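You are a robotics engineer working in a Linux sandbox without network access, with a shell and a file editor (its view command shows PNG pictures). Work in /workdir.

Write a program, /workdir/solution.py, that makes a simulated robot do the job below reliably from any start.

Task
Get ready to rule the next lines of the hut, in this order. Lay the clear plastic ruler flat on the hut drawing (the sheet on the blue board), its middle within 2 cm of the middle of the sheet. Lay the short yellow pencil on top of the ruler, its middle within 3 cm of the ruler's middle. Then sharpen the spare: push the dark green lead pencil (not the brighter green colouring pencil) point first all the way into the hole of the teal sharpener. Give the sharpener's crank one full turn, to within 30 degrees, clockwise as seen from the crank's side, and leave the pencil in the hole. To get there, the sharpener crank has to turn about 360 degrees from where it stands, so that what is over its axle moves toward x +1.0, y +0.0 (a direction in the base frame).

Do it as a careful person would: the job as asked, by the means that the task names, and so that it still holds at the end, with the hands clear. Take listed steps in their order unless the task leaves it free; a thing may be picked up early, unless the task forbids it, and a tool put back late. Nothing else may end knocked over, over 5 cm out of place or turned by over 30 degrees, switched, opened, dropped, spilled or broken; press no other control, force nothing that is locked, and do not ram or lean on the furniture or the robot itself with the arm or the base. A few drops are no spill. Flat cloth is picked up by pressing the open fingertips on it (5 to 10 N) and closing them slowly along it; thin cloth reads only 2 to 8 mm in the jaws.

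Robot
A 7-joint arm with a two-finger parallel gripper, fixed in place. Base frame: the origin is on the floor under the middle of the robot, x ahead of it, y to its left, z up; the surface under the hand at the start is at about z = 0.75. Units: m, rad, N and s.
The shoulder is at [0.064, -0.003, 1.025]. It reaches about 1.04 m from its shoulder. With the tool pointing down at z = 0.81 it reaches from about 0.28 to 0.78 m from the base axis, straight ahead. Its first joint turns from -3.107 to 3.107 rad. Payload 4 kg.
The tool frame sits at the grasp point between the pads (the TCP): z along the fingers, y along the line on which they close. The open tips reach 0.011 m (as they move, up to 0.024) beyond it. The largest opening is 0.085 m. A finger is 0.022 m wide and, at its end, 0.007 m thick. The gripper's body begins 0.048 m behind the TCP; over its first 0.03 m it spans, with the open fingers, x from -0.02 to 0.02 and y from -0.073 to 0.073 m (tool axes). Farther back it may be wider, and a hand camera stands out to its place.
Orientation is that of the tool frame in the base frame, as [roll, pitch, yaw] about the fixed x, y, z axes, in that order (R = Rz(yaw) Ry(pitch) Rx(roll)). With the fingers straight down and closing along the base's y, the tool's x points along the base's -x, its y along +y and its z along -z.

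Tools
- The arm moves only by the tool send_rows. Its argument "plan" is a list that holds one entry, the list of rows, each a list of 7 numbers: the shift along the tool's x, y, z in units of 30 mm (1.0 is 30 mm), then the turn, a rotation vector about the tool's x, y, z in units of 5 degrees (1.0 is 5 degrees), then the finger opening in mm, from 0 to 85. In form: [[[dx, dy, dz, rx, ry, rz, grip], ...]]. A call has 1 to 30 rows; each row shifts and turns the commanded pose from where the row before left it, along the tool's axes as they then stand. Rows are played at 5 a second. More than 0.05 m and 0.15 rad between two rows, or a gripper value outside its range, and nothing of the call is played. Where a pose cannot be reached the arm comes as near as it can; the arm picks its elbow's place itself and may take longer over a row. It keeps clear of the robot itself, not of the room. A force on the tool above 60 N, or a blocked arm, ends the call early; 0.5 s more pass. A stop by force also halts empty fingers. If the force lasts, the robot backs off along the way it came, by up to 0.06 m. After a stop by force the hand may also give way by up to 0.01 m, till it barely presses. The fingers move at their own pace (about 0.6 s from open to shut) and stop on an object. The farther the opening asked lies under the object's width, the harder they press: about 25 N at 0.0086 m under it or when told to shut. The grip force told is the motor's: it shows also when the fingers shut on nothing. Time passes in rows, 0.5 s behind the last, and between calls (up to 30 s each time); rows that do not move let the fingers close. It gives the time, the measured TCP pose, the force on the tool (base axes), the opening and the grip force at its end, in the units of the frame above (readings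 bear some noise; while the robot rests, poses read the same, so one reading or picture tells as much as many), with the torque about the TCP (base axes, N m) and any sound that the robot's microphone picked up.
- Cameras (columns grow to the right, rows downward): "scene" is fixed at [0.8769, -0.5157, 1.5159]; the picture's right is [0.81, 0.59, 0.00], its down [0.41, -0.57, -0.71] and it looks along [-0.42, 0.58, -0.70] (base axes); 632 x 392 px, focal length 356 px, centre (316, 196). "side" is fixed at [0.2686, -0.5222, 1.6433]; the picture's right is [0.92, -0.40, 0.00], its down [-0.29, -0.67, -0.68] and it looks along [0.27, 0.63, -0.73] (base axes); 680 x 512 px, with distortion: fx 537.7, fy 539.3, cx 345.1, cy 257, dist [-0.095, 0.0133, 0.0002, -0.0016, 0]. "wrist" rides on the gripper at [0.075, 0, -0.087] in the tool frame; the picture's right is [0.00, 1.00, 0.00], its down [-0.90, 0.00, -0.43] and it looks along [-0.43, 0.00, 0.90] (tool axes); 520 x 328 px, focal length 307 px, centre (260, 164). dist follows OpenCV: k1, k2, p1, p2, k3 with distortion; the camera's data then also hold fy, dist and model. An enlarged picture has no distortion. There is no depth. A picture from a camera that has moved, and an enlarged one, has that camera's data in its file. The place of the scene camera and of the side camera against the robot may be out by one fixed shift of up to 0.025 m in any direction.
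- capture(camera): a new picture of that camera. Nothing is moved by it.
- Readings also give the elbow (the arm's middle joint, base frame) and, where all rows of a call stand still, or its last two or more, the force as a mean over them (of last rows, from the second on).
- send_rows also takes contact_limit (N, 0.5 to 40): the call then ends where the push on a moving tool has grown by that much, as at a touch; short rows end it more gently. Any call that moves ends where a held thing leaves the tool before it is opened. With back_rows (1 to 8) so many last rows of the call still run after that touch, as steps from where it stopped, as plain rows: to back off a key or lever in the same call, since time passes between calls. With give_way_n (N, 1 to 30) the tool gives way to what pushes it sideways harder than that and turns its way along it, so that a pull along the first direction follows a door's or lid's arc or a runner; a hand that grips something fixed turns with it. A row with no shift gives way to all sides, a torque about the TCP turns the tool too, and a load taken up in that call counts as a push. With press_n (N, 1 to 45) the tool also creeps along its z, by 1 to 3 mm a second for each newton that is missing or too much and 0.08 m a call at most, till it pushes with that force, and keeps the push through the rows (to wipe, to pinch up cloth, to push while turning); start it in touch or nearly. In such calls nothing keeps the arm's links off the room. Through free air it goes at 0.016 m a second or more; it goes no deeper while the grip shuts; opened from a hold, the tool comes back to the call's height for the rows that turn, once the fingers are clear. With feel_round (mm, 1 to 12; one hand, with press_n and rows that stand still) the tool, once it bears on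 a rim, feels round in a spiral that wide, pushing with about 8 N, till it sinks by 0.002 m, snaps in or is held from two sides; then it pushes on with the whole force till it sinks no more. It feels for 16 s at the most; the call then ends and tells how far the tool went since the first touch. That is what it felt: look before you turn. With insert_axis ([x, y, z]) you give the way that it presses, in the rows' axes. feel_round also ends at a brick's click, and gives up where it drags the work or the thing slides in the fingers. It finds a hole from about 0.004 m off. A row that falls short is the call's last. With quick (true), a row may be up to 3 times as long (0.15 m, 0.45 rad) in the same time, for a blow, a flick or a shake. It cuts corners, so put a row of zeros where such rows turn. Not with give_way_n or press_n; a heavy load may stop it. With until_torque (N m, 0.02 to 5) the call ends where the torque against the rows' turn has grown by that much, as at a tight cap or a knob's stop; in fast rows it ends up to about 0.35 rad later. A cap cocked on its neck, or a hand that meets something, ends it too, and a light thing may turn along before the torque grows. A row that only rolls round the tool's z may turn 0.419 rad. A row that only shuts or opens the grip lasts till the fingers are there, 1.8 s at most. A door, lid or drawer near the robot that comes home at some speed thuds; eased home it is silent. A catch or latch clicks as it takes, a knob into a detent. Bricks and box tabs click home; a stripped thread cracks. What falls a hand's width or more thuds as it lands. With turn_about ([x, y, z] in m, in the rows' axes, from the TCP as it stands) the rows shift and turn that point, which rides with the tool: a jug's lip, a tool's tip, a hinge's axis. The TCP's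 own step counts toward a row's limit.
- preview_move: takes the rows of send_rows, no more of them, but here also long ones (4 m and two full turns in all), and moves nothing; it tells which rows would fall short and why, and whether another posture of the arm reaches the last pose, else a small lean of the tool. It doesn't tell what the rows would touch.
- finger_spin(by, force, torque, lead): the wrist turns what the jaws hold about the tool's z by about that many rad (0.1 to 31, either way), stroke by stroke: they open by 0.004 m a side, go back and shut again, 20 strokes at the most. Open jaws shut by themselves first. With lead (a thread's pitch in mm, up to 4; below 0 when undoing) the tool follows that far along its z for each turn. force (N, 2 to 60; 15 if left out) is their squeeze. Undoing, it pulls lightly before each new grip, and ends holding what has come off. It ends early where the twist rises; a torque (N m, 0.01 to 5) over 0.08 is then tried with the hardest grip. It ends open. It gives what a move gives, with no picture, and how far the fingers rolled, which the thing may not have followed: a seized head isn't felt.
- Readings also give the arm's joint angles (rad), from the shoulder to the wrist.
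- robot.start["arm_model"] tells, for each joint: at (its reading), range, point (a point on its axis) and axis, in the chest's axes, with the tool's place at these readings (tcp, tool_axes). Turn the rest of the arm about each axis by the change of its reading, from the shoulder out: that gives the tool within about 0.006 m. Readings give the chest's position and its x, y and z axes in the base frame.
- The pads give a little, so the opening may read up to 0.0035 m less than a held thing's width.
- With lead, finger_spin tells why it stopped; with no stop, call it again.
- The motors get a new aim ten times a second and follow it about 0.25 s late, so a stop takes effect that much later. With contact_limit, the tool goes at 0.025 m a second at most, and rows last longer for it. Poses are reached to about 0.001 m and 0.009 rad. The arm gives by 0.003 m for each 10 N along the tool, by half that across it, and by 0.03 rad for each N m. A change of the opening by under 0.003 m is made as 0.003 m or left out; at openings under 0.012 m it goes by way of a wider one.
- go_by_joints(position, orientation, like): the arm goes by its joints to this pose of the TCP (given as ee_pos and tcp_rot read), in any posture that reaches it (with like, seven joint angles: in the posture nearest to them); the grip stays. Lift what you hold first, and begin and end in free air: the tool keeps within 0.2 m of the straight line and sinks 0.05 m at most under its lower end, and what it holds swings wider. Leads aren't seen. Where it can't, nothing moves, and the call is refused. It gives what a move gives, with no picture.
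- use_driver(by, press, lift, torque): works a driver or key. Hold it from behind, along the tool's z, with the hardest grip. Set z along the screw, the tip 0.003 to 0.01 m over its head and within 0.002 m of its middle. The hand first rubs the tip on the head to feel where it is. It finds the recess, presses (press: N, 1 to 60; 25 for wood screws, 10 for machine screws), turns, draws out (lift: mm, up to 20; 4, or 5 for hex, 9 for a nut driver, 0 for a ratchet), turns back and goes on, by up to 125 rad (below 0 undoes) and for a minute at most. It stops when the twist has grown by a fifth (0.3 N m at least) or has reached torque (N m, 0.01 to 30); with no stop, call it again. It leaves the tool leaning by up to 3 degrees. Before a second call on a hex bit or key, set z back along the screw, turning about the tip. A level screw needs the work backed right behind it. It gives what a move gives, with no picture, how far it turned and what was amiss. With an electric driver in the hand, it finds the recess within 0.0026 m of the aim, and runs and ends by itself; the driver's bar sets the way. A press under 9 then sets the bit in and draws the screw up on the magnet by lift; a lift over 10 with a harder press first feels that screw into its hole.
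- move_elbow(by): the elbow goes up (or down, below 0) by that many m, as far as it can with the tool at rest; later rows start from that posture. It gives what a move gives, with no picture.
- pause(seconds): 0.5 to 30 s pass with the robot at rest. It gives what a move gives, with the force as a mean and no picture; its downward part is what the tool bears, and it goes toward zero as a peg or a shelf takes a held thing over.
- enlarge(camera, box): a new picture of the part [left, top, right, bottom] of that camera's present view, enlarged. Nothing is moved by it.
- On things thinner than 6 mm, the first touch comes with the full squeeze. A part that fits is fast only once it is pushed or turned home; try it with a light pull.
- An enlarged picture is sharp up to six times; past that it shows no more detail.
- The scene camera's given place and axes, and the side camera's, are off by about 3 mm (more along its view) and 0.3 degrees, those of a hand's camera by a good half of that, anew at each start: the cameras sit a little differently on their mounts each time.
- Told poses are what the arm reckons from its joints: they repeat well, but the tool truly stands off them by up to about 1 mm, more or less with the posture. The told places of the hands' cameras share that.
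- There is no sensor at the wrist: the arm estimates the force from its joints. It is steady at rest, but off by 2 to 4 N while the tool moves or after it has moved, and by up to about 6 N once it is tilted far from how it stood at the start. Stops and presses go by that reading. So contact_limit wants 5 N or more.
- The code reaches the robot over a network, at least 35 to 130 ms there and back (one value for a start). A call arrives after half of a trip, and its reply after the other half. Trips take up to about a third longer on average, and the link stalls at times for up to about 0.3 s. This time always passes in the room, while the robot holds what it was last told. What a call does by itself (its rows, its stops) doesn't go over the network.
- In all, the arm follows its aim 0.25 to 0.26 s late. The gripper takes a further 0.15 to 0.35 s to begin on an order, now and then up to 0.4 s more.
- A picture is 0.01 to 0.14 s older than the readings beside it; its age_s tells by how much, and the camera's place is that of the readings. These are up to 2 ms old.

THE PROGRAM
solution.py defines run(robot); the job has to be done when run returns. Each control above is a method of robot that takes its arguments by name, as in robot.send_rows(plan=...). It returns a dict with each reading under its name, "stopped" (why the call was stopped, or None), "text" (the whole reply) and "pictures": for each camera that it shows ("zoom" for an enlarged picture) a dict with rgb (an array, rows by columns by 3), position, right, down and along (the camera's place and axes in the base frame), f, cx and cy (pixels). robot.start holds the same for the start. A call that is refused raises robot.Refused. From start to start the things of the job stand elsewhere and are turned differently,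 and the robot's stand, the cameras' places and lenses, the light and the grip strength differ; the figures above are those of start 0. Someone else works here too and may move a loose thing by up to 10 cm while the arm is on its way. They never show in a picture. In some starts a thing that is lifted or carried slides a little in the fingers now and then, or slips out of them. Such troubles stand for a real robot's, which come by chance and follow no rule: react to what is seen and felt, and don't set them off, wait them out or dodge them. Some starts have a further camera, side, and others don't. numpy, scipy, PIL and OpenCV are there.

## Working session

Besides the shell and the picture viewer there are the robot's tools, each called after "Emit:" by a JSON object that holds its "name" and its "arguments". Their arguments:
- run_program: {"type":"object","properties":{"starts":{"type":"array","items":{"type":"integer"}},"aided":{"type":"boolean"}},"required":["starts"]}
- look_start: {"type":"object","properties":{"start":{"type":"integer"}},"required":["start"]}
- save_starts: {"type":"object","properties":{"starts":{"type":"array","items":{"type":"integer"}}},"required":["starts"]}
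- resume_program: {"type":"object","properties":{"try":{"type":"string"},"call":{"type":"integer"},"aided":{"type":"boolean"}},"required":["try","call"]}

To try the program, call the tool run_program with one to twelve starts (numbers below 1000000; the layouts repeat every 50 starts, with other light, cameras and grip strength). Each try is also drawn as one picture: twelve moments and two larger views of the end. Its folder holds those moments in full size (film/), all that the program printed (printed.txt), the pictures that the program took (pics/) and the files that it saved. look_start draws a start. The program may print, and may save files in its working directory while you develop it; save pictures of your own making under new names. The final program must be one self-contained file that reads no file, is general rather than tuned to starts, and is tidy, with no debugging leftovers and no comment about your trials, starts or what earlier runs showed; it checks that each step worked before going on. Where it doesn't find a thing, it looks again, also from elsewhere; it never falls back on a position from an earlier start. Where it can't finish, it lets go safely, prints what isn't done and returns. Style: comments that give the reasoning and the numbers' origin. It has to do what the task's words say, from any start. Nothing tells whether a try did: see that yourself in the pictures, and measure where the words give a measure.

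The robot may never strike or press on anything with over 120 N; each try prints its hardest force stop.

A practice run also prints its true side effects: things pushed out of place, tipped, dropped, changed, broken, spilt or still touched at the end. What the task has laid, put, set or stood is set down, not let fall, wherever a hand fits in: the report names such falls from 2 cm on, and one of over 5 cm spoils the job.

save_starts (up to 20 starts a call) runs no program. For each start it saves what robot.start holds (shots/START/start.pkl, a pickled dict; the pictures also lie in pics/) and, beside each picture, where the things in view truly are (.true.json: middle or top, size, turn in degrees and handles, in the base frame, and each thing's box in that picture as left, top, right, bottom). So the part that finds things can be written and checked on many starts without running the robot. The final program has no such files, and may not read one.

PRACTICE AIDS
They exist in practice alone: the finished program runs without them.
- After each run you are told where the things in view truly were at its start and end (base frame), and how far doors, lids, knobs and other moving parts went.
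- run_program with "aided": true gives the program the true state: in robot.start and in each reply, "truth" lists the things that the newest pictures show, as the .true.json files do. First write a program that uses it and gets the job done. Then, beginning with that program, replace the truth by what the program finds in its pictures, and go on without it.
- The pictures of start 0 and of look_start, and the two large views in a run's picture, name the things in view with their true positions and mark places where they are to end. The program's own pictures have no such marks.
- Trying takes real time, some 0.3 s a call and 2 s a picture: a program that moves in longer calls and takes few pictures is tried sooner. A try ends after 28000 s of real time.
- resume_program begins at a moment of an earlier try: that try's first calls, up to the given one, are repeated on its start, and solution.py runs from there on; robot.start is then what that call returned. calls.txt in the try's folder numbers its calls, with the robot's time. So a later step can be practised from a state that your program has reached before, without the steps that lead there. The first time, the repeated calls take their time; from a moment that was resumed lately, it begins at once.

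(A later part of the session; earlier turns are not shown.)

View /tmp/m.png

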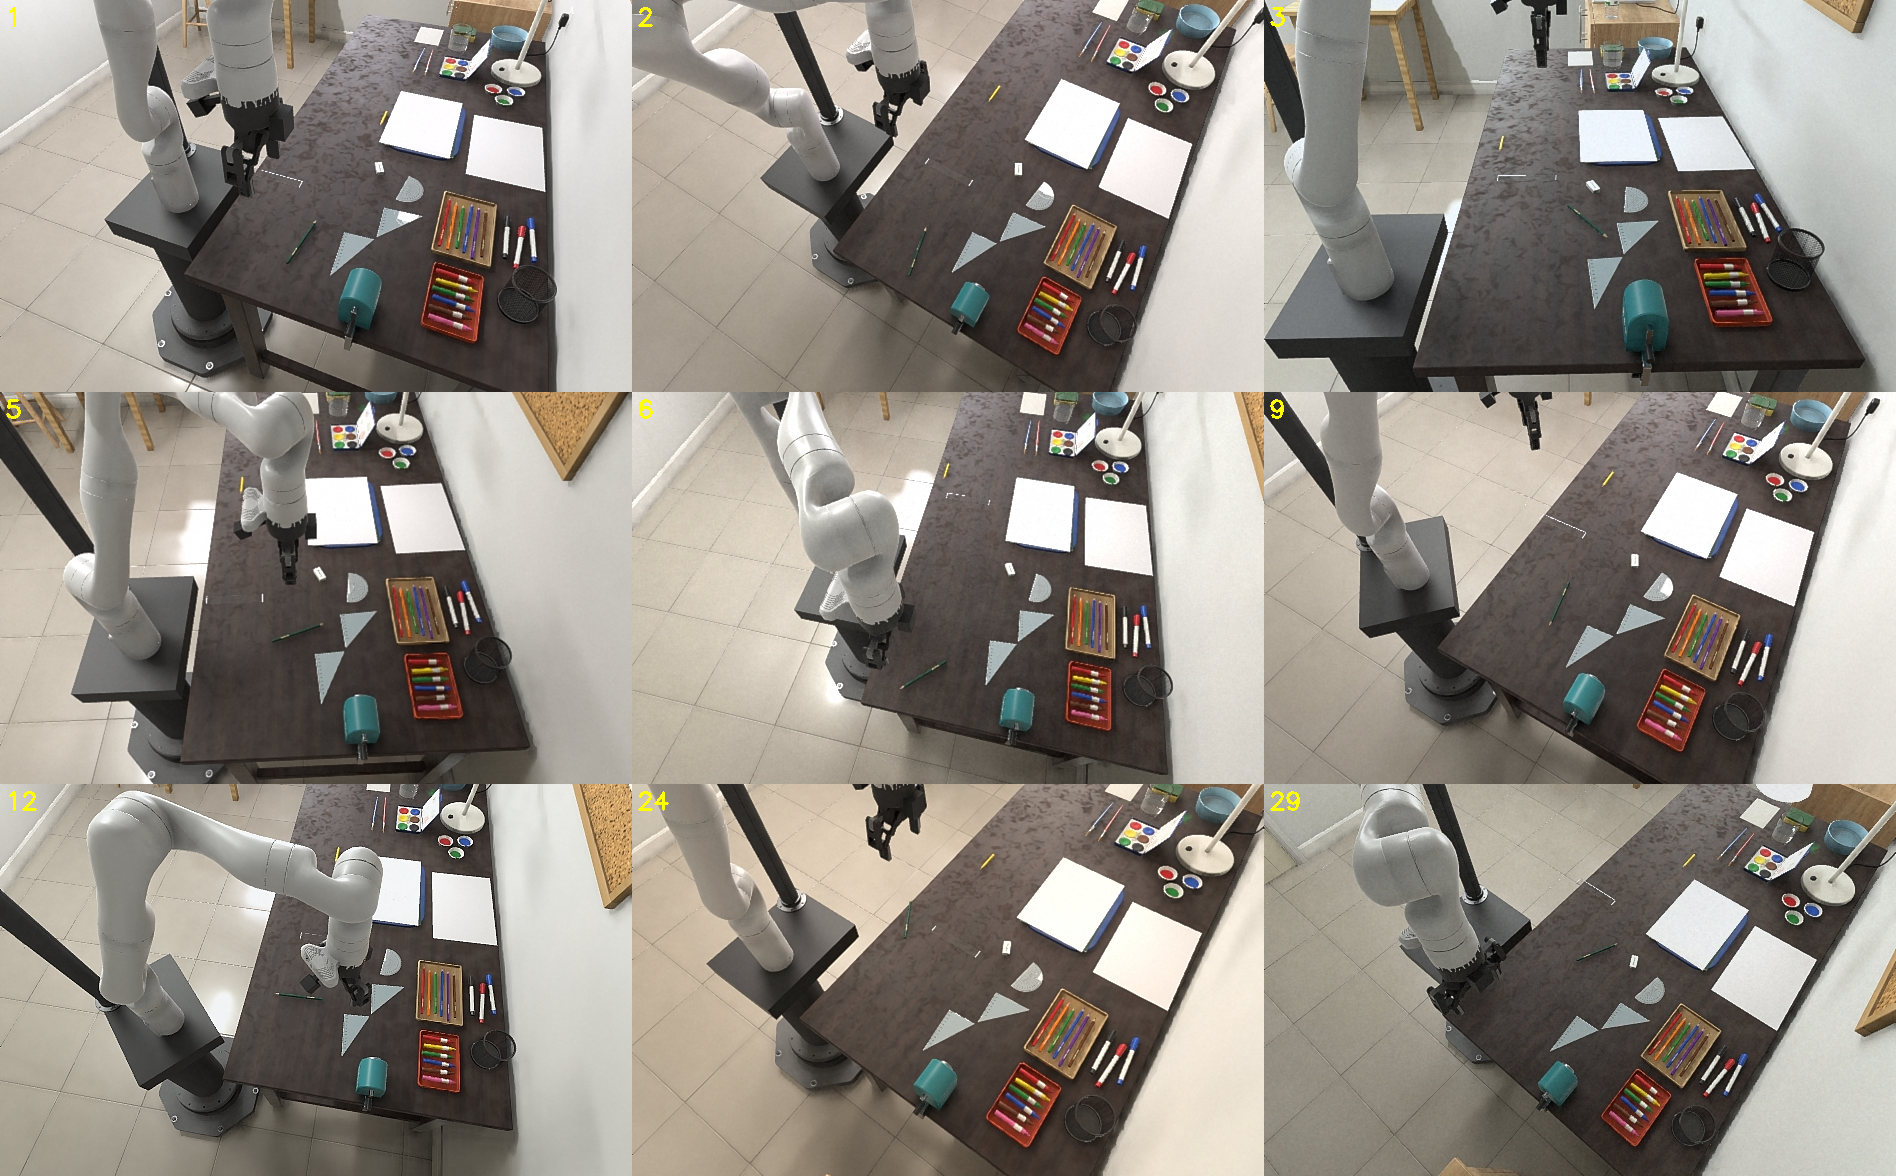

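```bash
cd /workdir; mkdir -p dev; cat > dev/lib.py <<'E'
import numpy as np, cv2, pickle
from scipy.spatial.transform import Rotation as Rot
np.set_printoptions(precision=4,suppress=True,linewidth=160)
UP=np.array([0,0,1.])
def unit(v):
    v=np.asarray(v,float); return v/np.linalg.norm(v)
def Rz(a): return Rot.from_euler('z',a).as_matrix()
def frame(z,x):
    z=unit(z); x=np.asarray(x,float); x=unit(x-z*(x@z)); return np.column_stack([x,np.cross(z,x),z])
def down(yaw=0.,tilt=0.):
    return Rz(yaw)@Rot.from_euler('y',-tilt).as_matrix()@np.diag([-1.,1,-1])
class Arm:
    def __init__(s,robot):
        s.r=robot; s.take(robot.start); s.grip=85.; s.cp,s.cR=s.p.copy(),s.R.copy(); s.n=0
    def take(s,o):
        s.o=o; s.p=np.array(o['ee_pos'],float); s.R=Rot.from_euler('xyz',o['tcp_rot']).as_matrix(); s.F=np.array(o['contact_force']); s.q=np.array(o['joint angles']); s.w=o['width']
        return o
    def rows(s,poses,p0=None,R0=None):
        p,R=(s.cp,s.cR) if p0 is None else (p0,R0); out=[]
        for (p2,R2,g) in poses:
            out.append([*map(float,R.T@(p2-p)/0.03),*map(float,Rot.from_matrix(R.T@R2).as_rotvec()/np.radians(5)),float(g)]); p,R=p2,R2
        return out
    def line(s,p,R,grip=None,step=0.045,turn=0.14,p0=None,R0=None):
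        p0=s.cp if p0 is None else p0; R0=s.cR if R0 is None else R0
        p=np.array(p,float); rv=Rot.from_matrix(R0.T@R).as_rotvec()
        n=max(1,int(np.ceil(max(np.linalg.norm(p-p0)/step,np.linalg.norm(rv)/turn))))
        g=s.grip if grip is None else grip
        return [(p0+(p-p0)*k/n,R0@Rot.from_rotvec(rv*k/n).as_matrix(),g) for k in range(1,n+1)]
    def play(s,poses,tag='',**kw):
        for i in range(0,len(poses),30):
            part=poses[i:i+30]
            o=s.take(s.r.send_rows(plan=[s.rows(part)],**kw))
            s.cp,s.cR,s.grip=part[-1]
            print(tag,'t',o['time_s'],'p',s.p,'err',(s.p-s.cp)*1000,'rot',np.degrees(Rot.from_matrix(s.R@s.cR.T).as_rotvec()).round(2),'F',s.F,'w',s.w,o['finger_force'],'q',s.q,'stop',o['stopped'])
            if o['stopped']:
                print(o['text']); s.cp,s.cR=s.p.copy(),s.R.copy(); break
        return o
    def go(s,p,R=None,grip=None,step=0.045,turn=0.14,tag='',**kw):
        return s.play(s.line(p,s.cR if R is None else R,grip,step,turn),tag,**kw)
    def setgrip(s,g,tag=''):
        return s.play([(s.cp,s.cR,g)],tag)
    def cap(s,cam='wrist',name=None):
        o=s.r.capture(camera=cam); pic=o['pictures'][cam]
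        if name: s.save(pic,name)
        return pic
    def zoom(s,cam,box,name=None):
        o=s.r.enlarge(camera=cam,box=[int(b) for b in box]); pic=o['pictures']['zoom']
        if name: s.save(pic,name)
        return pic
    def save(s,pic,name):
        pic=dict(pic); pic['ee']=(s.p.copy(),s.R.copy())
        pickle.dump(pic,open(name+'.pkl','wb')); cv2.imwrite(name+'.png',pic['rgb'][:,:,::-1])
def project(pic,P):
    d=np.asarray(P,float)-pic['position']; z=d@pic['along']
    return np.stack([pic['cx']+pic['f']*(d@pic['right'])/z,pic['cy']+pic.get('fy',pic['f'])*(d@pic['down'])/z],-1)
CAM=np.array([0.075,0,-0.087]); LOOK=unit([-0.43,0,0.9033])
def view(target,R,dist):
    return np.array(target)-R@LOOK*dist-R@CAM
def truth(o,name):
    t=o['truth']; t=t['things'] if isinstance(t,dict) else t
    for x in t:
        if name in x['name']: return x
E
cat > dev/e1.py <<'E'
def run(robot):
    a=Arm(robot)
    print(robot.start['truth'])
    T={n:truth(robot.start,n) for n in ['ruler','yellow','green soft','hole','crank','pad']}
    R=down(0,np.radians(25))
    for n,k in (('ruler','centre'),('yellow','centre'),('pad','top'),('green soft','centre')):
        c=np.array(T[n][k])
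        o=a.go(view(c,R,0.25 if n!='pad' else 0.4),R,tag=n)
        print(o.keys(), o['pictures'].keys())
        a.cap('wrist',n.replace(' ','')+'_a')
        a.zoom('wrist',[160,64,360,264],n.replace(' ','')+'_z')
    h=np.array(T['hole']['top'])
    R=down(0,np.radians(25))
    a.go(view(h,R,0.27),R,tag='over'); a.cap('wrist','sh_top'); a.zoom('wrist',[160,64,360,264],'sh_top_z')
    R=down(-np.pi/2,np.radians(25))
    a.go(view(h,R,0.27),R,tag='front'); a.cap('wrist','sh_front'); a.zoom('wrist',[160,64,360,264],'sh_front_z')
    for cam in ('scene','side'):
        pic=a.cap(cam,cam); u,v=project(pic,h+[0,-0.03,-0.03]); a.zoom(cam,[u-55,v-55,u+55,v+55],cam+'_sh')
        u,v=project(pic,T['ruler']['centre']); a.zoom(cam,[u-55,v-55,u+55,v+55],cam+'_ru')
        u,v=project(pic,T['pad']['top']); a.zoom(cam,[u-80,v-55,u+80,v+55],cam+'_pad')
E
cat dev/lib.py dev/e1.py > solution.py
```

```text
(no output)
```

Emit:
{"name": "run_program", "arguments": {"starts": [0], "aided": true}}

```text
start 0: the program ran to its end; ended at 19 s after 26 calls; force stops 0; side effects: none; picture: runs/004_start0/film.png
truly, at the start (base frame, m): clear ruler middle [0.433, 0.156, 0.751], turned 0.0 degrees; green writing pad top [0.66, 0.498, 0.763], turned -90.0 degrees; short yellow pencil middle [0.376, 0.661, 0.754], turned -90.0 degrees; green soft lead pencil middle [0.342, -0.043, 0.754], turned -87.0 degrees; hole of the pencil sharpener top [0.65, -0.196, 0.824], turned -90.0 degrees; sharpener crank middle [0.65, -0.247, 0.8], turned to 0.0 degrees (shut 0.0, open 360.0)
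truly, at the end (base frame, m): clear ruler middle [0.433, 0.156, 0.751], turned 0.0 degrees; green writing pad top [0.66, 0.498, 0.763], turned -90.0 degrees; short yellow pencil middle [0.376, 0.661, 0.754], turned -90.0 degrees; green soft lead pencil middle [0.342, -0.043, 0.754], turned -87.0 degrees; hole of the pencil sharpener top [0.65, -0.196, 0.824], turned -90.0 degrees; sharpener crank middle [0.65, -0.247, 0.8], turned to 0.0 degrees (shut 0.0, open 360.0); even-sided set square middle [0.683, 0.064, 0.751], turned -86.0 degrees; red coloured pencil middle [0.785, 0.119, 0.758], turned 89.0 degrees; orange coloured pencil middle [0.804, 0.112, 0.758], turned 90.0 degrees; green coloured pencil middle [0.823, 0.116, 0.758], turned 91.0 degrees; blue coloured pencil middle [0.842, 0.119, 0.758], turned 89.0 degrees; protractor middle [0.686, 0.197, 0.751], turned -98.0 degrees; wooden pencil tray middle [0.835, 0.115, 0.756], turned -90.0 degrees; purple coloured pencil middle [0.861, 0.112, 0.758], turned 90.0 degrees; red wax crayon middle [0.833, -0.04, 0.759], turned -2.0 degrees; brown coloured pencil middle [0.88, 0.116, 0.758], turned 91.0 degrees
truly, parts that move: sharpener crank turns from 0 (shut) to 360 (open) degrees: 0 at the start, 0 to 0 on the way, 0 at the end; lamp shade turns from -50 (shut) to 50 (open) degrees: -0 at the start, -0 to -0 on the way, -0 at the end; shavings drawer slides from 0 (shut) to 50 (open) mm: 0 at the start, 0 to 0 on the way, 0 at the end
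top_z': [0.75, 0.757]}, {'name': 'hole of the pencil sharpener', 'top': [0.65, -0.196, 0.824], 'size': [0.01, 0.01], 'yaw': -90.0}, {'name': 'sharpener crank', 'centre': [0.65, -0.247, 0.8], 'handles': [[0.65, -0.257, 0.789]], 'moves': 'turns', 'axis': [0.0, 1.0, 0.0], 'pivot': [0.65, -0.227, 0.824], 'now': 0.0, 'shut_open': [0.0, 360.0]}]
ruler t 2.7 p [0.3448 0.1559 0.8623] err [-0.157  -0.1    -0.7154] rot [0.19 0.19 0.18] F [0.7 1.2 0.9] w 0.085 0.0 q [1.279 0.258 0.606 2.529 1.112 0.143 1.344] stop None
dict_keys(['stopped', 'text', 'time_s', 'ee_pos', 'tcp_rot', 'contact_force', 'ft_torque', 'width', 'finger_force', 'joint angles', 'elbow', "joints allow a turn about the tool's z of", 'chest position', 'chest axes', 'truth', 'pictures']) dict_keys([])
yellow t 5.9 p [0.2879 0.6607 0.8647] err [-0.057  -0.3    -1.3154] rot [-0.08  0.13 -0.  ] F [-1.1 -0.7  1. ] w 0.085 0.1 q [1.436 1.056 0.042 0.794 0.415 1.251 1.6  ] stop None
dict_keys(['stopped', 'text', 'time_s', 'ee_pos', 'tcp_rot', 'contact_force', 'ft_torque', 'width', 'finger_force', 'joint angles', 'elbow', "joints allow a turn about the tool's z of", 'chest position', 'chest axes', 'truth', 'pictures']) dict_keys([])
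pad t 7.8 p [0.4562 0.4979 0.9702] err [-0.0867 -0.1    -0.3161] rot [0.29 0.19 0.1 ] F [-1.4 -1.4 -0.5] w 0.085 0.1 q [1.087 0.681 0.024 1.215 0.415 1.061 1.901] stop None
dict_keys(['stopped', 'text', 'time_s', 'ee_pos', 'tcp_rot', 'contact_force', 'ft_torque', 'width', 'finger_force', 'joint angles', 'elbow', "joints allow a turn about the tool's z of", 'chest position', 'chest axes', 'truth', 'pictures']) dict_keys([])
green soft t 12.4 p [0.3182 0.1294 0.8983] err [ 64.243  172.4     32.2846] rot [0.19 0.02 0.12] F [-1.1  0.5  1.7] w 0.085 0.1 q [ 0.208  0.059 -0.593  2.532  0.974  0.412  1.47 ] stop None
dict_keys(['stopped', 'text', 'time_s', 'ee_pos', 'tcp_rot', 'contact_force', 'ft_torque', 'width', 'finger_force', 'joint angles', 'elbow', 'out of reach, approached as far as the arm can', "joints allow a turn about the tool's z of", 'chest position', 'chest axes', 'truth', 'pictures']) dict_keys([])
over t 15.0 p [ 0.611  -0.0242  0.9793] err [ 64.4657 171.8     30.5512] rot [0.34 0.31 0.07] F [-2.2  1.1  0.9] w 0.085 0.0 q [-0.679  0.532 -0.923  1.707  0.682  0.742  2.63 ] stop None
front t 18.2 p [0.7136 0.0801 0.9796] err [ 63.6    172.6343  30.8512] rot [ 0.02  0.29 -0.24] F [-1.9  0.2 -0.5] w 0.085 0.1 q [ 0.276  1.134 -0.276  0.272  0.681  1.881  1.319] stop None
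```

```bash
cd /workdir; ls runs/004_start0 runs/004_start0/pics; cat runs/004_start0/calls.txt | head -30; cat > grid.py <<'E'
import sys,cv2,numpy as np
cols=int(sys.argv[1]); sc=float(sys.argv[2]); fs=sys.argv[3:]
ims=[]
for f in fs:
    im=cv2.imread(f)
    if sc!=1: im=cv2.resize(im,None,fx=sc,fy=sc,interpolation=cv2.INTER_CUBIC if sc>1 else cv2.INTER_AREA)
    cv2.putText(im,'/'.join(f.split('/')[-2:])[-30:],(5,15),0,0.45,(0,255,255),1); ims.append(im)
h=max(i.shape[0] for i in ims);w=max(i.shape[1] for i in ims)
rows=(len(ims)+cols-1)//cols
M=np.zeros((rows*h,cols*w,3),np.uint8)
for k,i in enumerate(ims): M[k//cols*h:k//cols*h+i.shape[0],k%cols*w:k%cols*w+i.shape[1]]=i
cv2.imwrite('/tmp/m.png',M); print(M.shape)
E
cd runs/004_start0; python3 -c "
import pickle,glob
for f in sorted(glob.glob('*.pkl')):
    p=pickle.load(open(f,'rb')); print(f,p['rgb'].shape,p['f'],p['cx'],p['cy'],p['position'],p['along'])
"; python3 ../../grid.py 3 1 ruler_a.png yellow_a.png pad_a.png ruler_z.png yellow_z.png pad_z.png
```

```text
runs/004_start0:
calls.txt
film
film.png
greensoft_a.pkl
greensoft_a.png
greensoft_z.pkl
greensoft_z.png
pad_a.pkl
pad_a.png
pad_z.pkl
pad_z.png
pics
printed.txt
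ruler_a.pkl
ruler_a.png
ruler_z.pkl
ruler_z.png
scene.pkl
scene.png
scene_pad.pkl
scene_pad.png
scene_ru.pkl
scene_ru.png
scene_sh.pkl
scene_sh.png
sh_front.pkl
sh_front.png
sh_front_z.pkl
sh_front_z.png
sh_top.pkl
sh_top.png
sh_top_z.pkl
sh_top_z.png
side.pkl
side.png
side_pad.pkl
side_pad.png
side_ru.pkl
side_ru.png
side_sh.pkl
side_sh.png
solution.py
yellow_a.pkl
yellow_a.png
yellow_z.pkl
yellow_z.png

runs/004_start0/pics:
000_scene.json
000_scene.png
000_side.json
000_side.png
000_wrist.json
000_wrist.png
002_wrist.json
002_wrist.png
003_zoom.json
003_zoom.png
006_wrist.json
006_wrist.png
007_zoom.json
007_zoom.png
009_wrist.json
009_wrist.png
010_zoom.json
010_zoom.png
013_wrist.json
013_wrist.png
014_zoom.json
014_zoom.png
016_wrist.json
016_wrist.png
017_zoom.json
017_zoom.png
020_wrist.json
020_wrist.png
021_zoom.json
021_zoom.png
022_scene.json
022_scene.png
023_zoom.json
023_zoom.png
024_zoom.json
024_zoom.png
025_zoom.json
025_zoom.png
026_side.json
026_side.png
027_zoom.json
027_zoom.png
028_zoom.json
028_zoom.png
029_zoom.json
029_zoom.png
1 2.7 s send_rows
2 2.8 s capture
3 2.8 s enlarge
4 5.9 s send_rows
5 5.9 s capture
6 6.0 s enlarge
7 7.8 s send_rows
8 7.8 s capture
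9 7.9 s enlarge
10 12.4 s send_rows
11 12.5 s capture
12 12.6 s enlarge
13 15.0 s send_rows
14 15.1 s capture
15 15.1 s enlarge
16 18.2 s send_rows
17 18.3 s capture
18 18.4 s enlarge
19 18.4 s capture
20 18.5 s enlarge
21 18.6 s enlarge
22 18.7 s enlarge
23 18.8 s capture
24 18.9 s enlarge
25 19.0 s enlarge
26 19.1 s enlarge
greensoft_a.pkl (328, 520, 3) 307.4 260.0 164.0 [0.2138 0.1301 0.945 ] [ 0.7703  0.0024 -0.6376]
greensoft_z.pkl (328, 520, 3) 504.2 260.0 164.0 [0.2138 0.1301 0.9451] [ 0.7703  0.0024 -0.6376]
pad_a.pkl (328, 520, 3) 307.4 260.0 164.0 [0.3523 0.4981 1.0169] [ 0.7697  0.0044 -0.6384]
pad_z.pkl (328, 520, 3) 504.2 260.0 164.0 [0.3527 0.498  1.0167] [ 0.7702  0.0033 -0.6379]
ruler_a.pkl (328, 520, 3) 307.4 260.0 164.0 [0.24   0.1563 0.9094] [ 0.7686  0.0058 -0.6398]
ruler_z.pkl (328, 520, 3) 504.2 260.0 164.0 [0.24   0.1563 0.9095] [ 0.7689  0.0055 -0.6394]
scene.pkl (392, 632, 3) 356.1 316.0 196.0 [ 0.8769 -0.5157  1.5159] [-0.4163  0.5758 -0.7036]
scene_pad.pkl (392, 632, 3) 1268.9 -122.3 338.5 [ 0.8769 -0.5157  1.5159] [-0.4163  0.5758 -0.7036]
scene_ru.pkl (392, 632, 3) 1268.9 280.4 224.5 [ 0.8769 -0.5157  1.5159] [-0.4163  0.5758 -0.7036]
scene_sh.pkl (392, 632, 3) 1268.9 340.9 -220.9 [ 0.8769 -0.5157  1.5159] [-0.4163  0.5758 -0.7036]
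sh_front.pkl (328, 520, 3) 307.4 260.0 164.0 [0.7152 0.1863 1.0262] [-0.0077 -0.7709 -0.6369]
sh_front_z.pkl (328, 520, 3) 504.2 260.0 164.0 [0.7151 0.1865 1.0262] [-0.0072 -0.7713 -0.6364]
sh_top.pkl (328, 520, 3) 307.4 260.0 164.0 [ 0.5063 -0.0237  1.0265] [ 0.7684  0.0036 -0.6401]
sh_top_z.pkl (328, 520, 3) 504.2 260.0 164.0 [ 0.5064 -0.0237  1.0269] [ 0.7692  0.0033 -0.6391]
side.pkl (512, 680, 3) 537.7 345.1 257.0 [ 0.2686 -0.5222  1.6433] [ 0.2721  0.6276 -0.7294]
side_pad.pkl (513, 680, 3) 2266.7 416.7 578.4 [ 0.2686 -0.5222  1.6433] [ 0.2721  0.6276 -0.7294]
side_ru.pkl (513, 680, 3) 2498.7 606.8 14.0 [ 0.2686 -0.5222  1.6433] [ 0.2721  0.6276 -0.7294]
side_sh.pkl (513, 680, 3) 2393.2 -283.8 -473.5 [ 0.2686 -0.5222  1.6433] [ 0.2721  0.6276 -0.7294]
yellow_a.pkl (328, 520, 3) 307.4 260.0 164.0 [0.1835 0.6622 0.9116] [ 7.702e-01 -3.000e-04 -6.377e-01]
yellow_z.pkl (328, 520, 3) 504.2 260.0 164.0 [0.1831 0.6621 0.9115] [ 7.704e-01  7.000e-04 -6.375e-01]
(656, 1560, 3)
```

View /tmp/m.png

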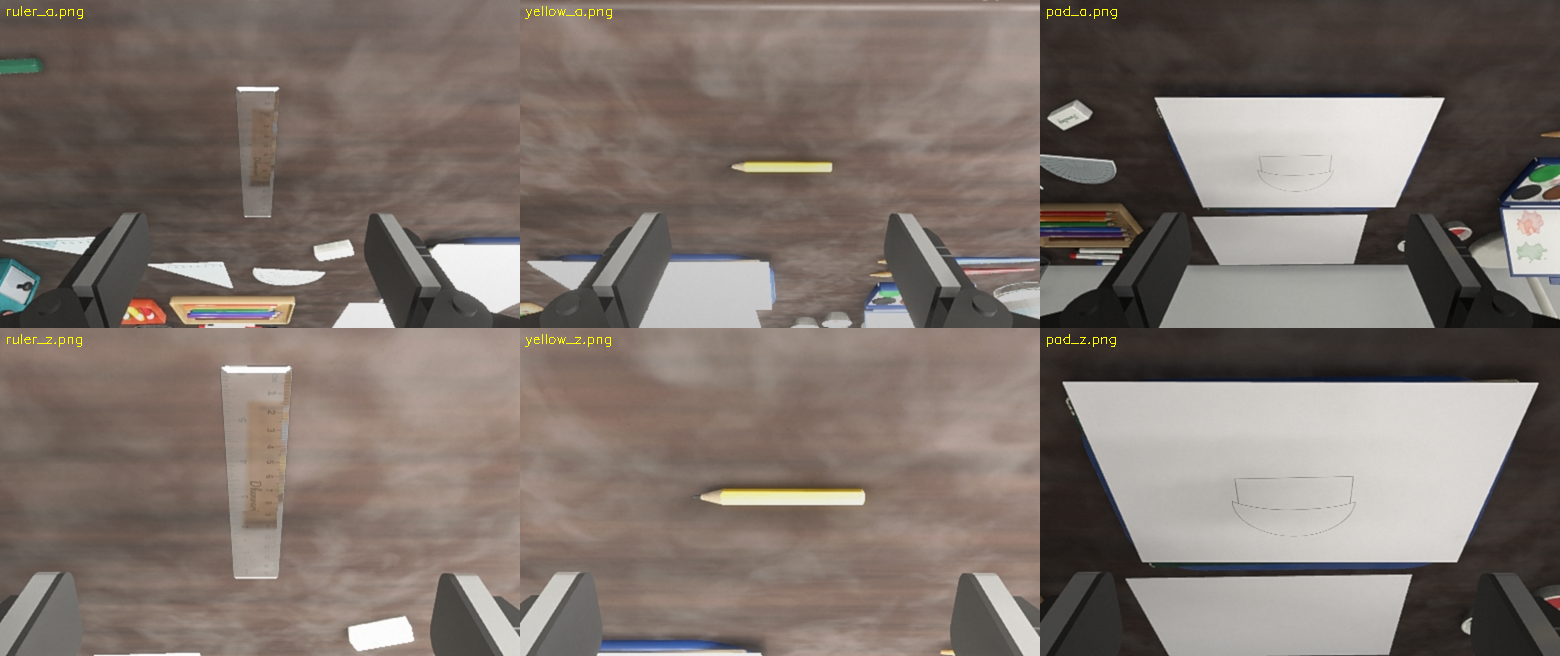

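```bash
cd /workdir/runs/004_start0; python3 ../../grid.py 3 1 greensoft_a.png sh_top.png sh_front.png scene_sh.png side_sh.png sh_front_z.png scene_ru.png side_ru.png side_pad.png
```

```text
(1539, 2040, 3)
```

View /tmp/m.png

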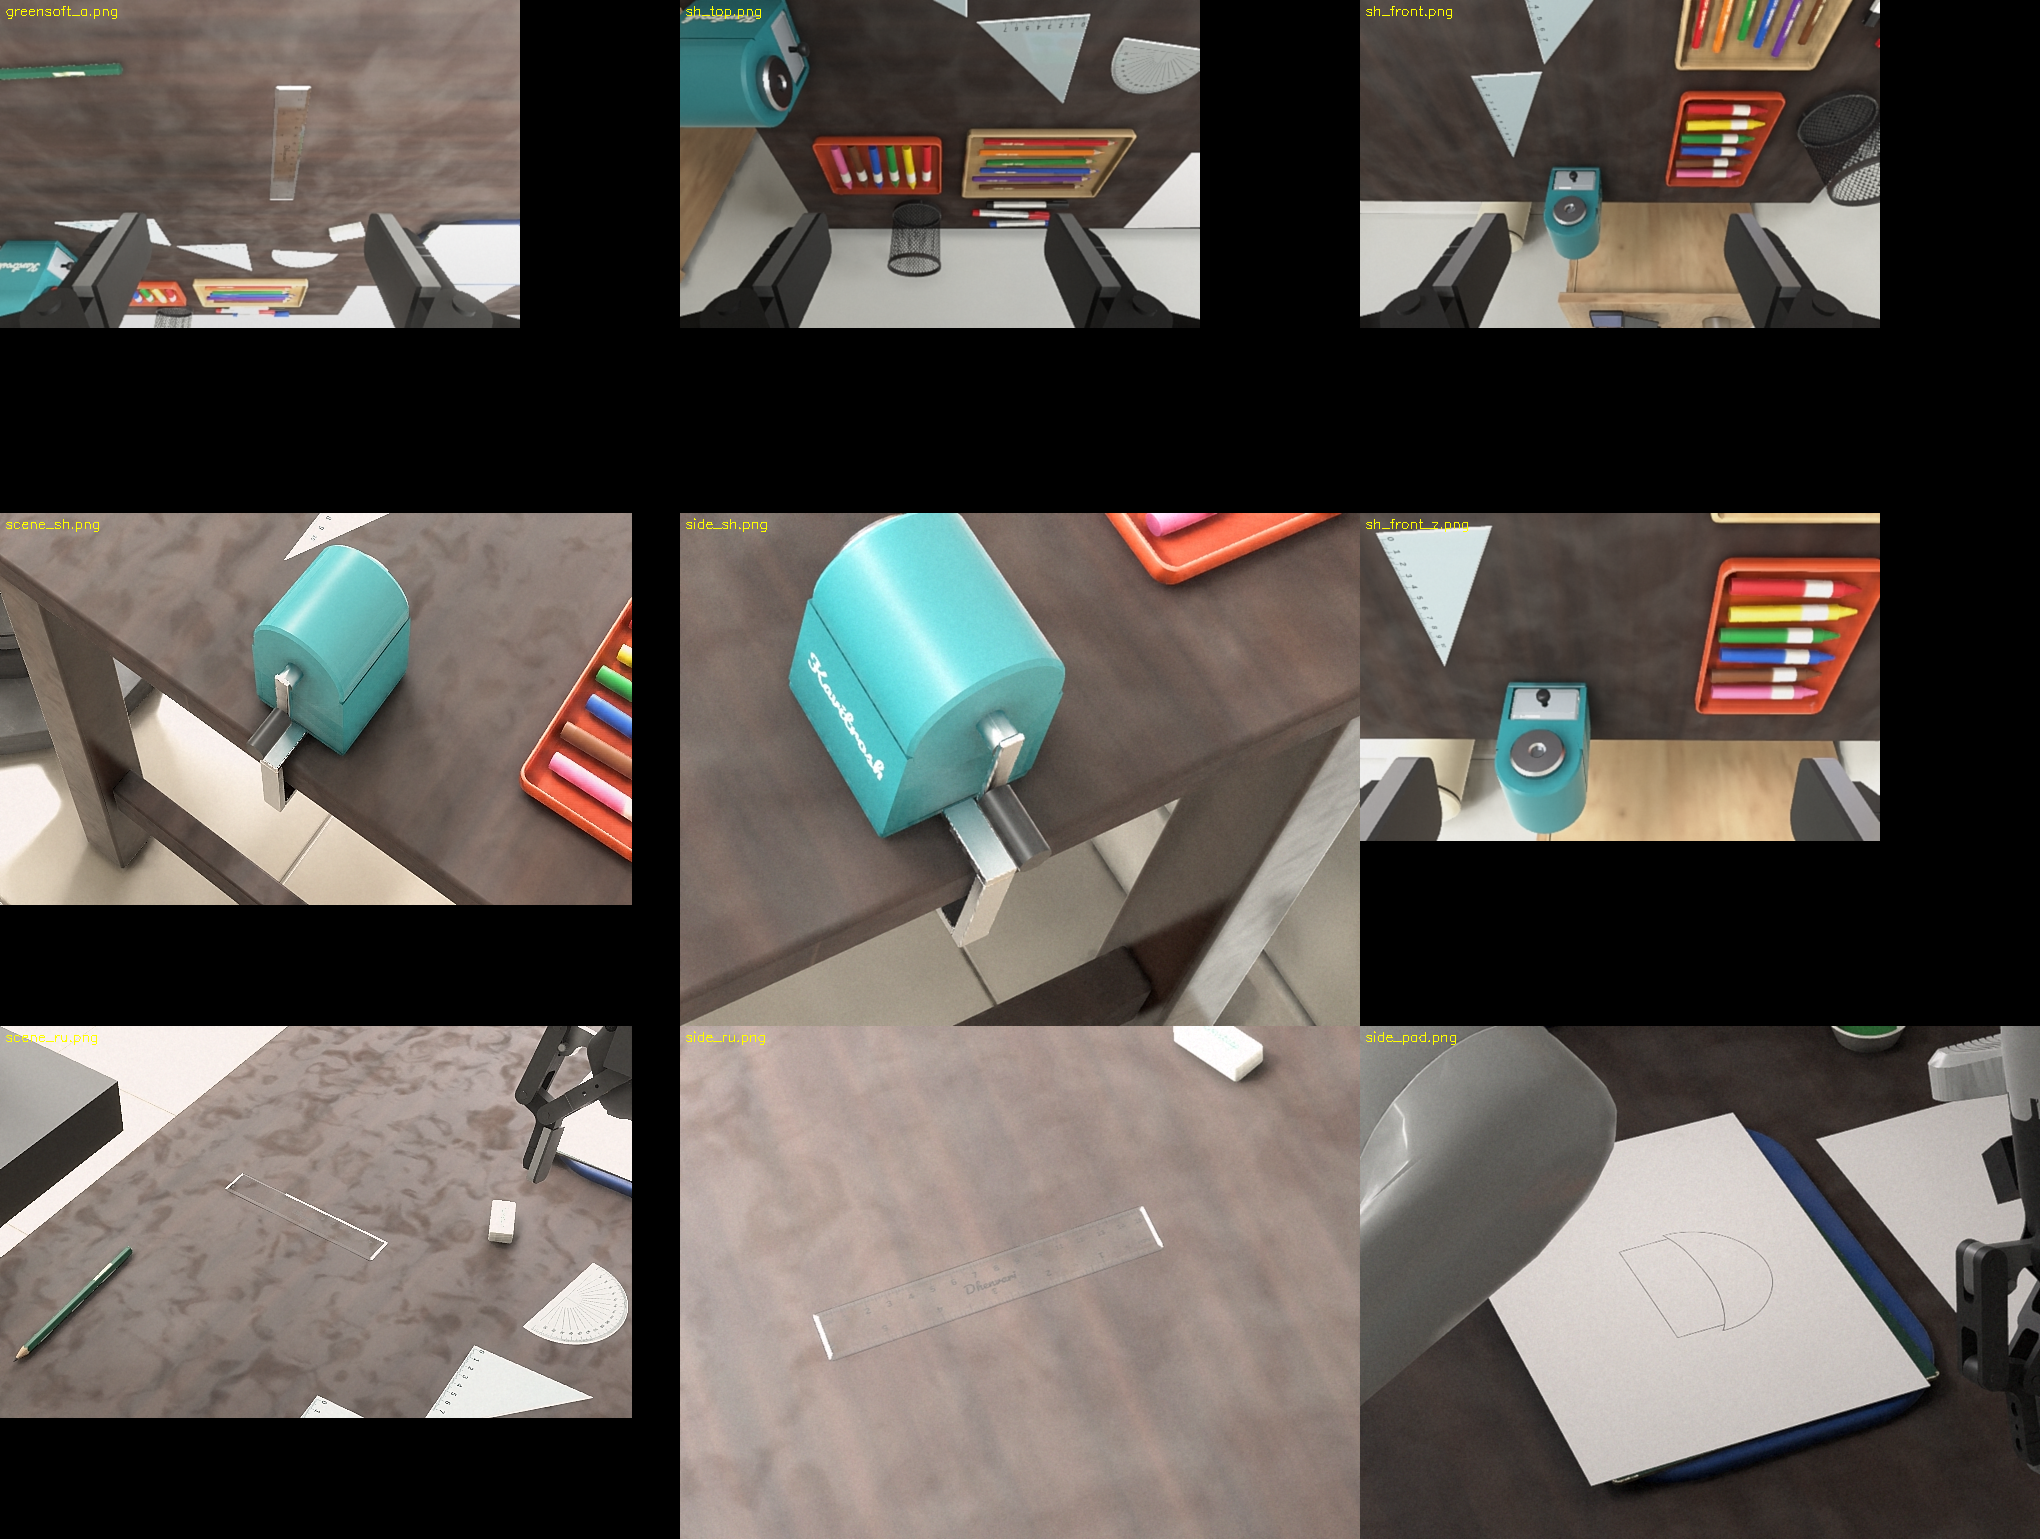

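```bash
cd /workdir; cat > dev/lib.py <<'E'
import numpy as np, cv2, pickle
from scipy.spatial.transform import Rotation as Rot
np.set_printoptions(precision=4,suppress=True,linewidth=160)
UP=np.array([0,0,1.]); rad=np.radians
SH=np.array([0.06,0,1.025]); L=0.3095
def unit(v):
    v=np.asarray(v,float); return v/np.linalg.norm(v)
def dirn(a): return np.array([np.cos(a),np.sin(a),0.])
def wrap(a): return (a+np.pi)%(2*np.pi)-np.pi
def rot(h,t):
    return Rot.from_euler('z',h).as_matrix()@Rot.from_euler('y',-t).as_matrix()@np.diag([1.,-1,-1])
def azim(p): return np.arctan2(p[1]-SH[1],p[0]-SH[0])
class Arm:
    def __init__(s,robot):
        s.r=robot; s.take(robot.start); s.grip=s.w*1000; s.sync()
    def sync(s):
        s.cp,s.cR=s.p.copy(),s.R.copy()
        y=s.R[:,1]; h=np.arctan2(y[0],-y[1]); ref=s.q[6]+azim(s.p-L*s.R[:,2])
        s.h=ref+wrap(h-ref); s.t=np.arctan2(s.R[:,2]@dirn(s.h),-s.R[2,2])
    def take(s,o):
        s.o=o; s.p=np.array(o['ee_pos'],float); s.R=Rot.from_euler('xyz',o['tcp_rot']).as_matrix(); s.F=np.array(o['contact_force']); s.q=np.array(o['joint angles']); s.w=o['width']
        return o
    def rows(s,poses):
        p,R=s.cp,s.cR; out=[]
        for (p2,h,t,g) in poses:
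            R2=rot(h,t)
            out.append([*map(float,R.T@(p2-p)/0.03),*map(float,Rot.from_matrix(R.T@R2).as_rotvec()/np.radians(5)),float(g)]); p,R=p2,R2
        return out
    def line(s,p,h=None,t=None,grip=None,step=0.04,turn=0.13):
        p=np.array(p,float); t=s.t if t is None else t
        if h is None: h=s.h
        else:
            ref=azim(p-L*rot(h,t)[:,2]); h=ref+wrap(h-ref)
        n=max(1,int(np.ceil(max(np.linalg.norm(p-s.cp)/step,np.hypot(h-s.h,t-s.t)/turn))))
        g=s.grip if grip is None else grip
        return [(s.cp+(p-s.cp)*k/n,s.h+(h-s.h)*k/n,s.t+(t-s.t)*k/n,g) for k in range(1,n+1)]
    def play(s,poses,tag='',**kw):
        for i in range(0,len(poses),30):
            part=poses[i:i+30]
            o=s.take(s.r.send_rows(plan=[s.rows(part)],**kw))
            s.cp,s.h,s.t,s.grip=part[-1]; s.cR=rot(s.h,s.t)
            print(tag,'t',o['time_s'],'p',s.p,'err',((s.p-s.cp)*1000).round(1),'rot',np.degrees(Rot.from_matrix(s.R@s.cR.T).as_rotvec()).round(1),'F',s.F,'w',s.w,o['finger_force'],'q',s.q.round(2),'stop',o['stopped'],[ (k,o[k]) for k in o if k not in KN])
            if o['stopped'] or any('reach' in k for k in o):
                s.sync(); break
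        return o
    def go(s,p,h=None,t=None,grip=None,step=0.04,turn=0.13,tag='',**kw):
        return s.play(s.line(p,h,t,grip,step,turn),tag,**kw)
    def setgrip(s,g,tag='',n=1,**kw):
        return s.play([(s.cp,s.h,s.t,g)]*n,tag,**kw)
    def cap(s,cam='wrist',name=None):
        o=s.r.capture(camera=cam); pic=o['pictures'][cam]; s.last=o
        if name: s.save(pic,name)
        return pic
    def zoom(s,cam,box,name=None):
        o=s.r.enlarge(camera=cam,box=[int(b) for b in box]); pic=o['pictures']['zoom']; s.last=o
        if name: s.save(pic,name)
        return pic
    def zat(s,cam,P,half,name):
        pic=s.r.start['pictures'][cam] if cam!='wrist' else s.cap()
        u,v=project(pic,P); return s.zoom(cam,[u-half*1.5,v-half,u+half*1.5,v+half],name)
    def save(s,pic,name):
        pic=dict(pic); pic['ee']=(s.p.copy(),s.R.copy()); pic['w']=s.w; pic['truth']=s.last.get('truth')
        pickle.dump(pic,open(name+'.pkl','wb')); cv2.imwrite(name+'.png',pic['rgb'][:,:,::-1])
KN=['stopped', 'text', 'time_s', 'ee_pos', 'tcp_rot', 'contact_force', 'ft_torque', 'width', 'finger_force', 'joint angles', 'elbow', "joints allow a turn about the tool's z of", 'chest position', 'chest axes', 'truth', 'pictures']
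def project(pic,P):
    d=np.asarray(P,float)-pic['position']; z=d@pic['along']
    return np.stack([pic['cx']+pic['f']*(d@pic['right'])/z,pic['cy']+pic.get('fy',pic['f'])*(d@pic['down'])/z],-1)
CAM=np.array([0.075,0,-0.087]); LOOK=unit([-0.43,0,0.9033])
def view(target,h,t,dist):
    R=rot(h,t); return np.array(target)-R@LOOK*dist-R@CAM
def truth(o,name):
    for x in o['truth']:
        if name in x['name']: return x
E
cat > dev/e2.py <<'E'
def run(robot):
    a=Arm(robot)
    T={n:truth(robot.start,n) for n in ['ruler','yellow','green soft','hole','crank','pad']}
    c=np.array(T['ruler']['centre']); s=c+[0,0.1,0]
    for t in (0,30):
      for g in (85,60,40,28,16,8,0) if t==0 else (40,16):
        a.go([s[0],s[1],0.79],0,rad(t),grip=g,tag='over')
        a.setgrip(g,'still',n=3)
        a.go([s[0],s[1],0.75],step=0.002,contact_limit=5,tag=f'TOUCH {t} {g}')
        a.setgrip(g,'still',n=3)
    print(robot.preview_move(plan=[a.rows(a.line([0.9,0.3,0.8],step=0.2))]))
    a.go([s[0],s[1],0.81],tag='up')
    a.go([c[0],c[1],0.81],grip=40,tag='over')
E
cat dev/lib.py dev/e2.py > solution.py
```

```text
(no output)
```

Emit:
{"name": "run_program", "arguments": {"starts": [0], "aided": true}}

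```text
start 0: the program ran to its end; ended at 65 s after 39 calls; force stops 0; side effects: none; picture: runs/005_start0/film.png
truly, at the start (base frame, m): clear ruler middle [0.433, 0.156, 0.751], turned 0.0 degrees; green writing pad top [0.66, 0.498, 0.763], turned -90.0 degrees; short yellow pencil middle [0.376, 0.661, 0.754], turned -90.0 degrees; green soft lead pencil middle [0.342, -0.043, 0.754], turned -87.0 degrees; hole of the pencil sharpener top [0.65, -0.196, 0.824], turned -90.0 degrees; sharpener crank middle [0.65, -0.247, 0.8], turned to 0.0 degrees (shut 0.0, open 360.0)
truly, at the end (base frame, m): clear ruler middle [0.433, 0.156, 0.751], turned 0.0 degrees; green writing pad top [0.66, 0.498, 0.763], turned -90.0 degrees; short yellow pencil middle [0.376, 0.661, 0.754], turned -90.0 degrees; green soft lead pencil middle [0.342, -0.043, 0.754], turned -87.0 degrees; hole of the pencil sharpener top [0.65, -0.196, 0.824], turned -90.0 degrees; sharpener crank middle [0.65, -0.247, 0.8], turned to 0.0 degrees (shut 0.0, open 360.0); white eraser middle [0.58, 0.245, 0.756], turned -65.0 degrees; even-sided set square middle [0.683, 0.064, 0.751], turned -86.0 degrees; protractor middle [0.686, 0.197, 0.751], turned -98.0 degrees; long set square middle [0.599, -0.066, 0.751], turned -86.0 degrees; red coloured pencil middle [0.785, 0.119, 0.758], turned 89.0 degrees; orange coloured pencil middle [0.804, 0.112, 0.758], turned 90.0 degrees; green coloured pencil middle [0.823, 0.116, 0.758], turned 91.0 degrees; wooden pencil tray middle [0.835, 0.115, 0.756], turned -90.0 degrees; drawing of the hut middle [0.655, 0.5, 0.763], its own corners [[0.76, 0.351, 0.763], [0.76, 0.648, 0.763], [0.55, 0.648, 0.763], [0.55, 0.351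, 0.763]], 100% lying open; green writing pad middle [0.66, 0.498, 0.761], turned 93.0 degrees
truly, parts that move: sharpener crank turns from 0 (shut) to 360 (open) degrees: 0 at the start, 0 to 0 on the way, 0 at the end; shavings drawer slides from 0 (shut) to 50 (open) mm: 0 at the start, 0 to 0 on the way, 0 at the end
': -90.0, 'tilt': 0, 'foot_top_z': [0.75, 0.757]}, {'name': 'green soft lead pencil', 'centre': [0.342, -0.043, 0.754], 'size': [0.15, 0.008, 0.007], 'yaw': -87.0, 'tilt': 0, 'foot_top_z': [0.75, 0.757]}, {'name': 'hole of the pencil sharpener', 'top': [0.65, -0.196, 0.824], 'size': [0.01, 0.01], 'yaw': -90.0}, {'name': 'sharpener crank', 'centre': [0.65, -0.247, 0.8], 'handles': [[0.65, -0.257, 0.789]], 'moves': 'turns', 'axis': [0.0, 1.0, 0.0], 'pivot': [0.65, -0.227, 0.824], 'now': 0.0, 'shut_open': [0.0, 360.0]}, {'name': 'white eraser', 'centre': [0.58, 0.245, 0.756], 'size': [0.042, 0.02, 0.012], 'yaw': -65.0, 'tilt': 0, 'foot_top_z': [0.75, 0.762]}, {'name': 'protractor', 'centre': [0.686, 0.197, 0.751], 'size': [0.1, 0.057, 0.002], 'yaw': -98.0, 'tilt': 0, 'foot_top_z': [0.75, 0.752]}, {'name': 'even-sided set square', 'centre': [0.683, 0.064, 0.751], 'size': [0.1, 0.1, 0.002], 'yaw': -86.0, 'tilt': 0, 'foot_top_z': [0.75, 0.751]}, {'name': 'drawing of the hut', 'centre': [0.655, 0.5, 0.763], 'corners': [[0.76, 0.351, 0.763], [0.76, 0.648, 0.763], [0.55, 0.648, 0.763], [0.55, 0.351, 0.763]], 'top_z': 0.763, 'own_corners': [[0.76, 0.351, 0.763], [0.76, 0.648, 0.763], [0.55, 0.648, 0.763], [0.55, 0.351, 0.763]], 'lies_open': 1.0}, {'name': 'green writing pad', 'centre': [0.66, 0.498, 0.761], 'size': [0.29, 0.208, 0.003], 'yaw': 93.0, 'tilt': 0, 'foot_top_z': [0.76, 0.763]}, {'name': 'long set square', 'centre': [0.599, -0.066, 0.751], 'size':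 [0.13, 0.075, 0.002], 'yaw': -86.0, 'tilt': 0, 'foot_top_z': [0.75, 0.751]}, {'name': 'blue lap board', 'centre': [0.668, 0.499, 0.755], 'size': [0.31, 0.227, 0.01], 'yaw': 91.0, 'tilt': 0, 'foot_top_z': [0.75, 0.76]}, {'name': 'red coloured pencil', 'centre': [0.785, 0.119, 0.758], 'size': [0.172, 0.008, 0.007], 'yaw': 89.0, 'tilt': 0, 'foot_top_z': [0.754, 0.761]}, {'name': 'orange coloured pencil', 'centre': [0.804, 0.112, 0.758], 'size': [0.165, 0.008, 0.007], 'yaw': 90.0, 'tilt': 0, 'foot_top_z': [0.754, 0.761]}, {'name': 'green coloured pencil', 'centre': [0.823, 0.116, 0.758], 'size': [0.15, 0.008, 0.007], 'yaw': 91.0, 'tilt': 0, 'foot_top_z': [0.754, 0.761]}], 'pictures': {}}
up t 63.9 p [0.4332 0.2562 0.8105] err [0.2 0.2 0.5] rot [ 0.2 -0.  -0.1] F [-1.2  0.8 -0.6] w 0.016 0.0 q [ 1.33  0.66  0.65  2.24 -0.53 -0.02 -0.33] stop None []
over t 65.2 p [0.4327 0.1566 0.81  ] err [-0.3  0.6  0. ] rot [ 0.2 -0.2  0. ] F [-2.9  0.8 -0.5] w 0.0402 0.0 q [ 0.92  0.55  0.4   2.45 -0.33 -0.28 -0.29] stop None []
```

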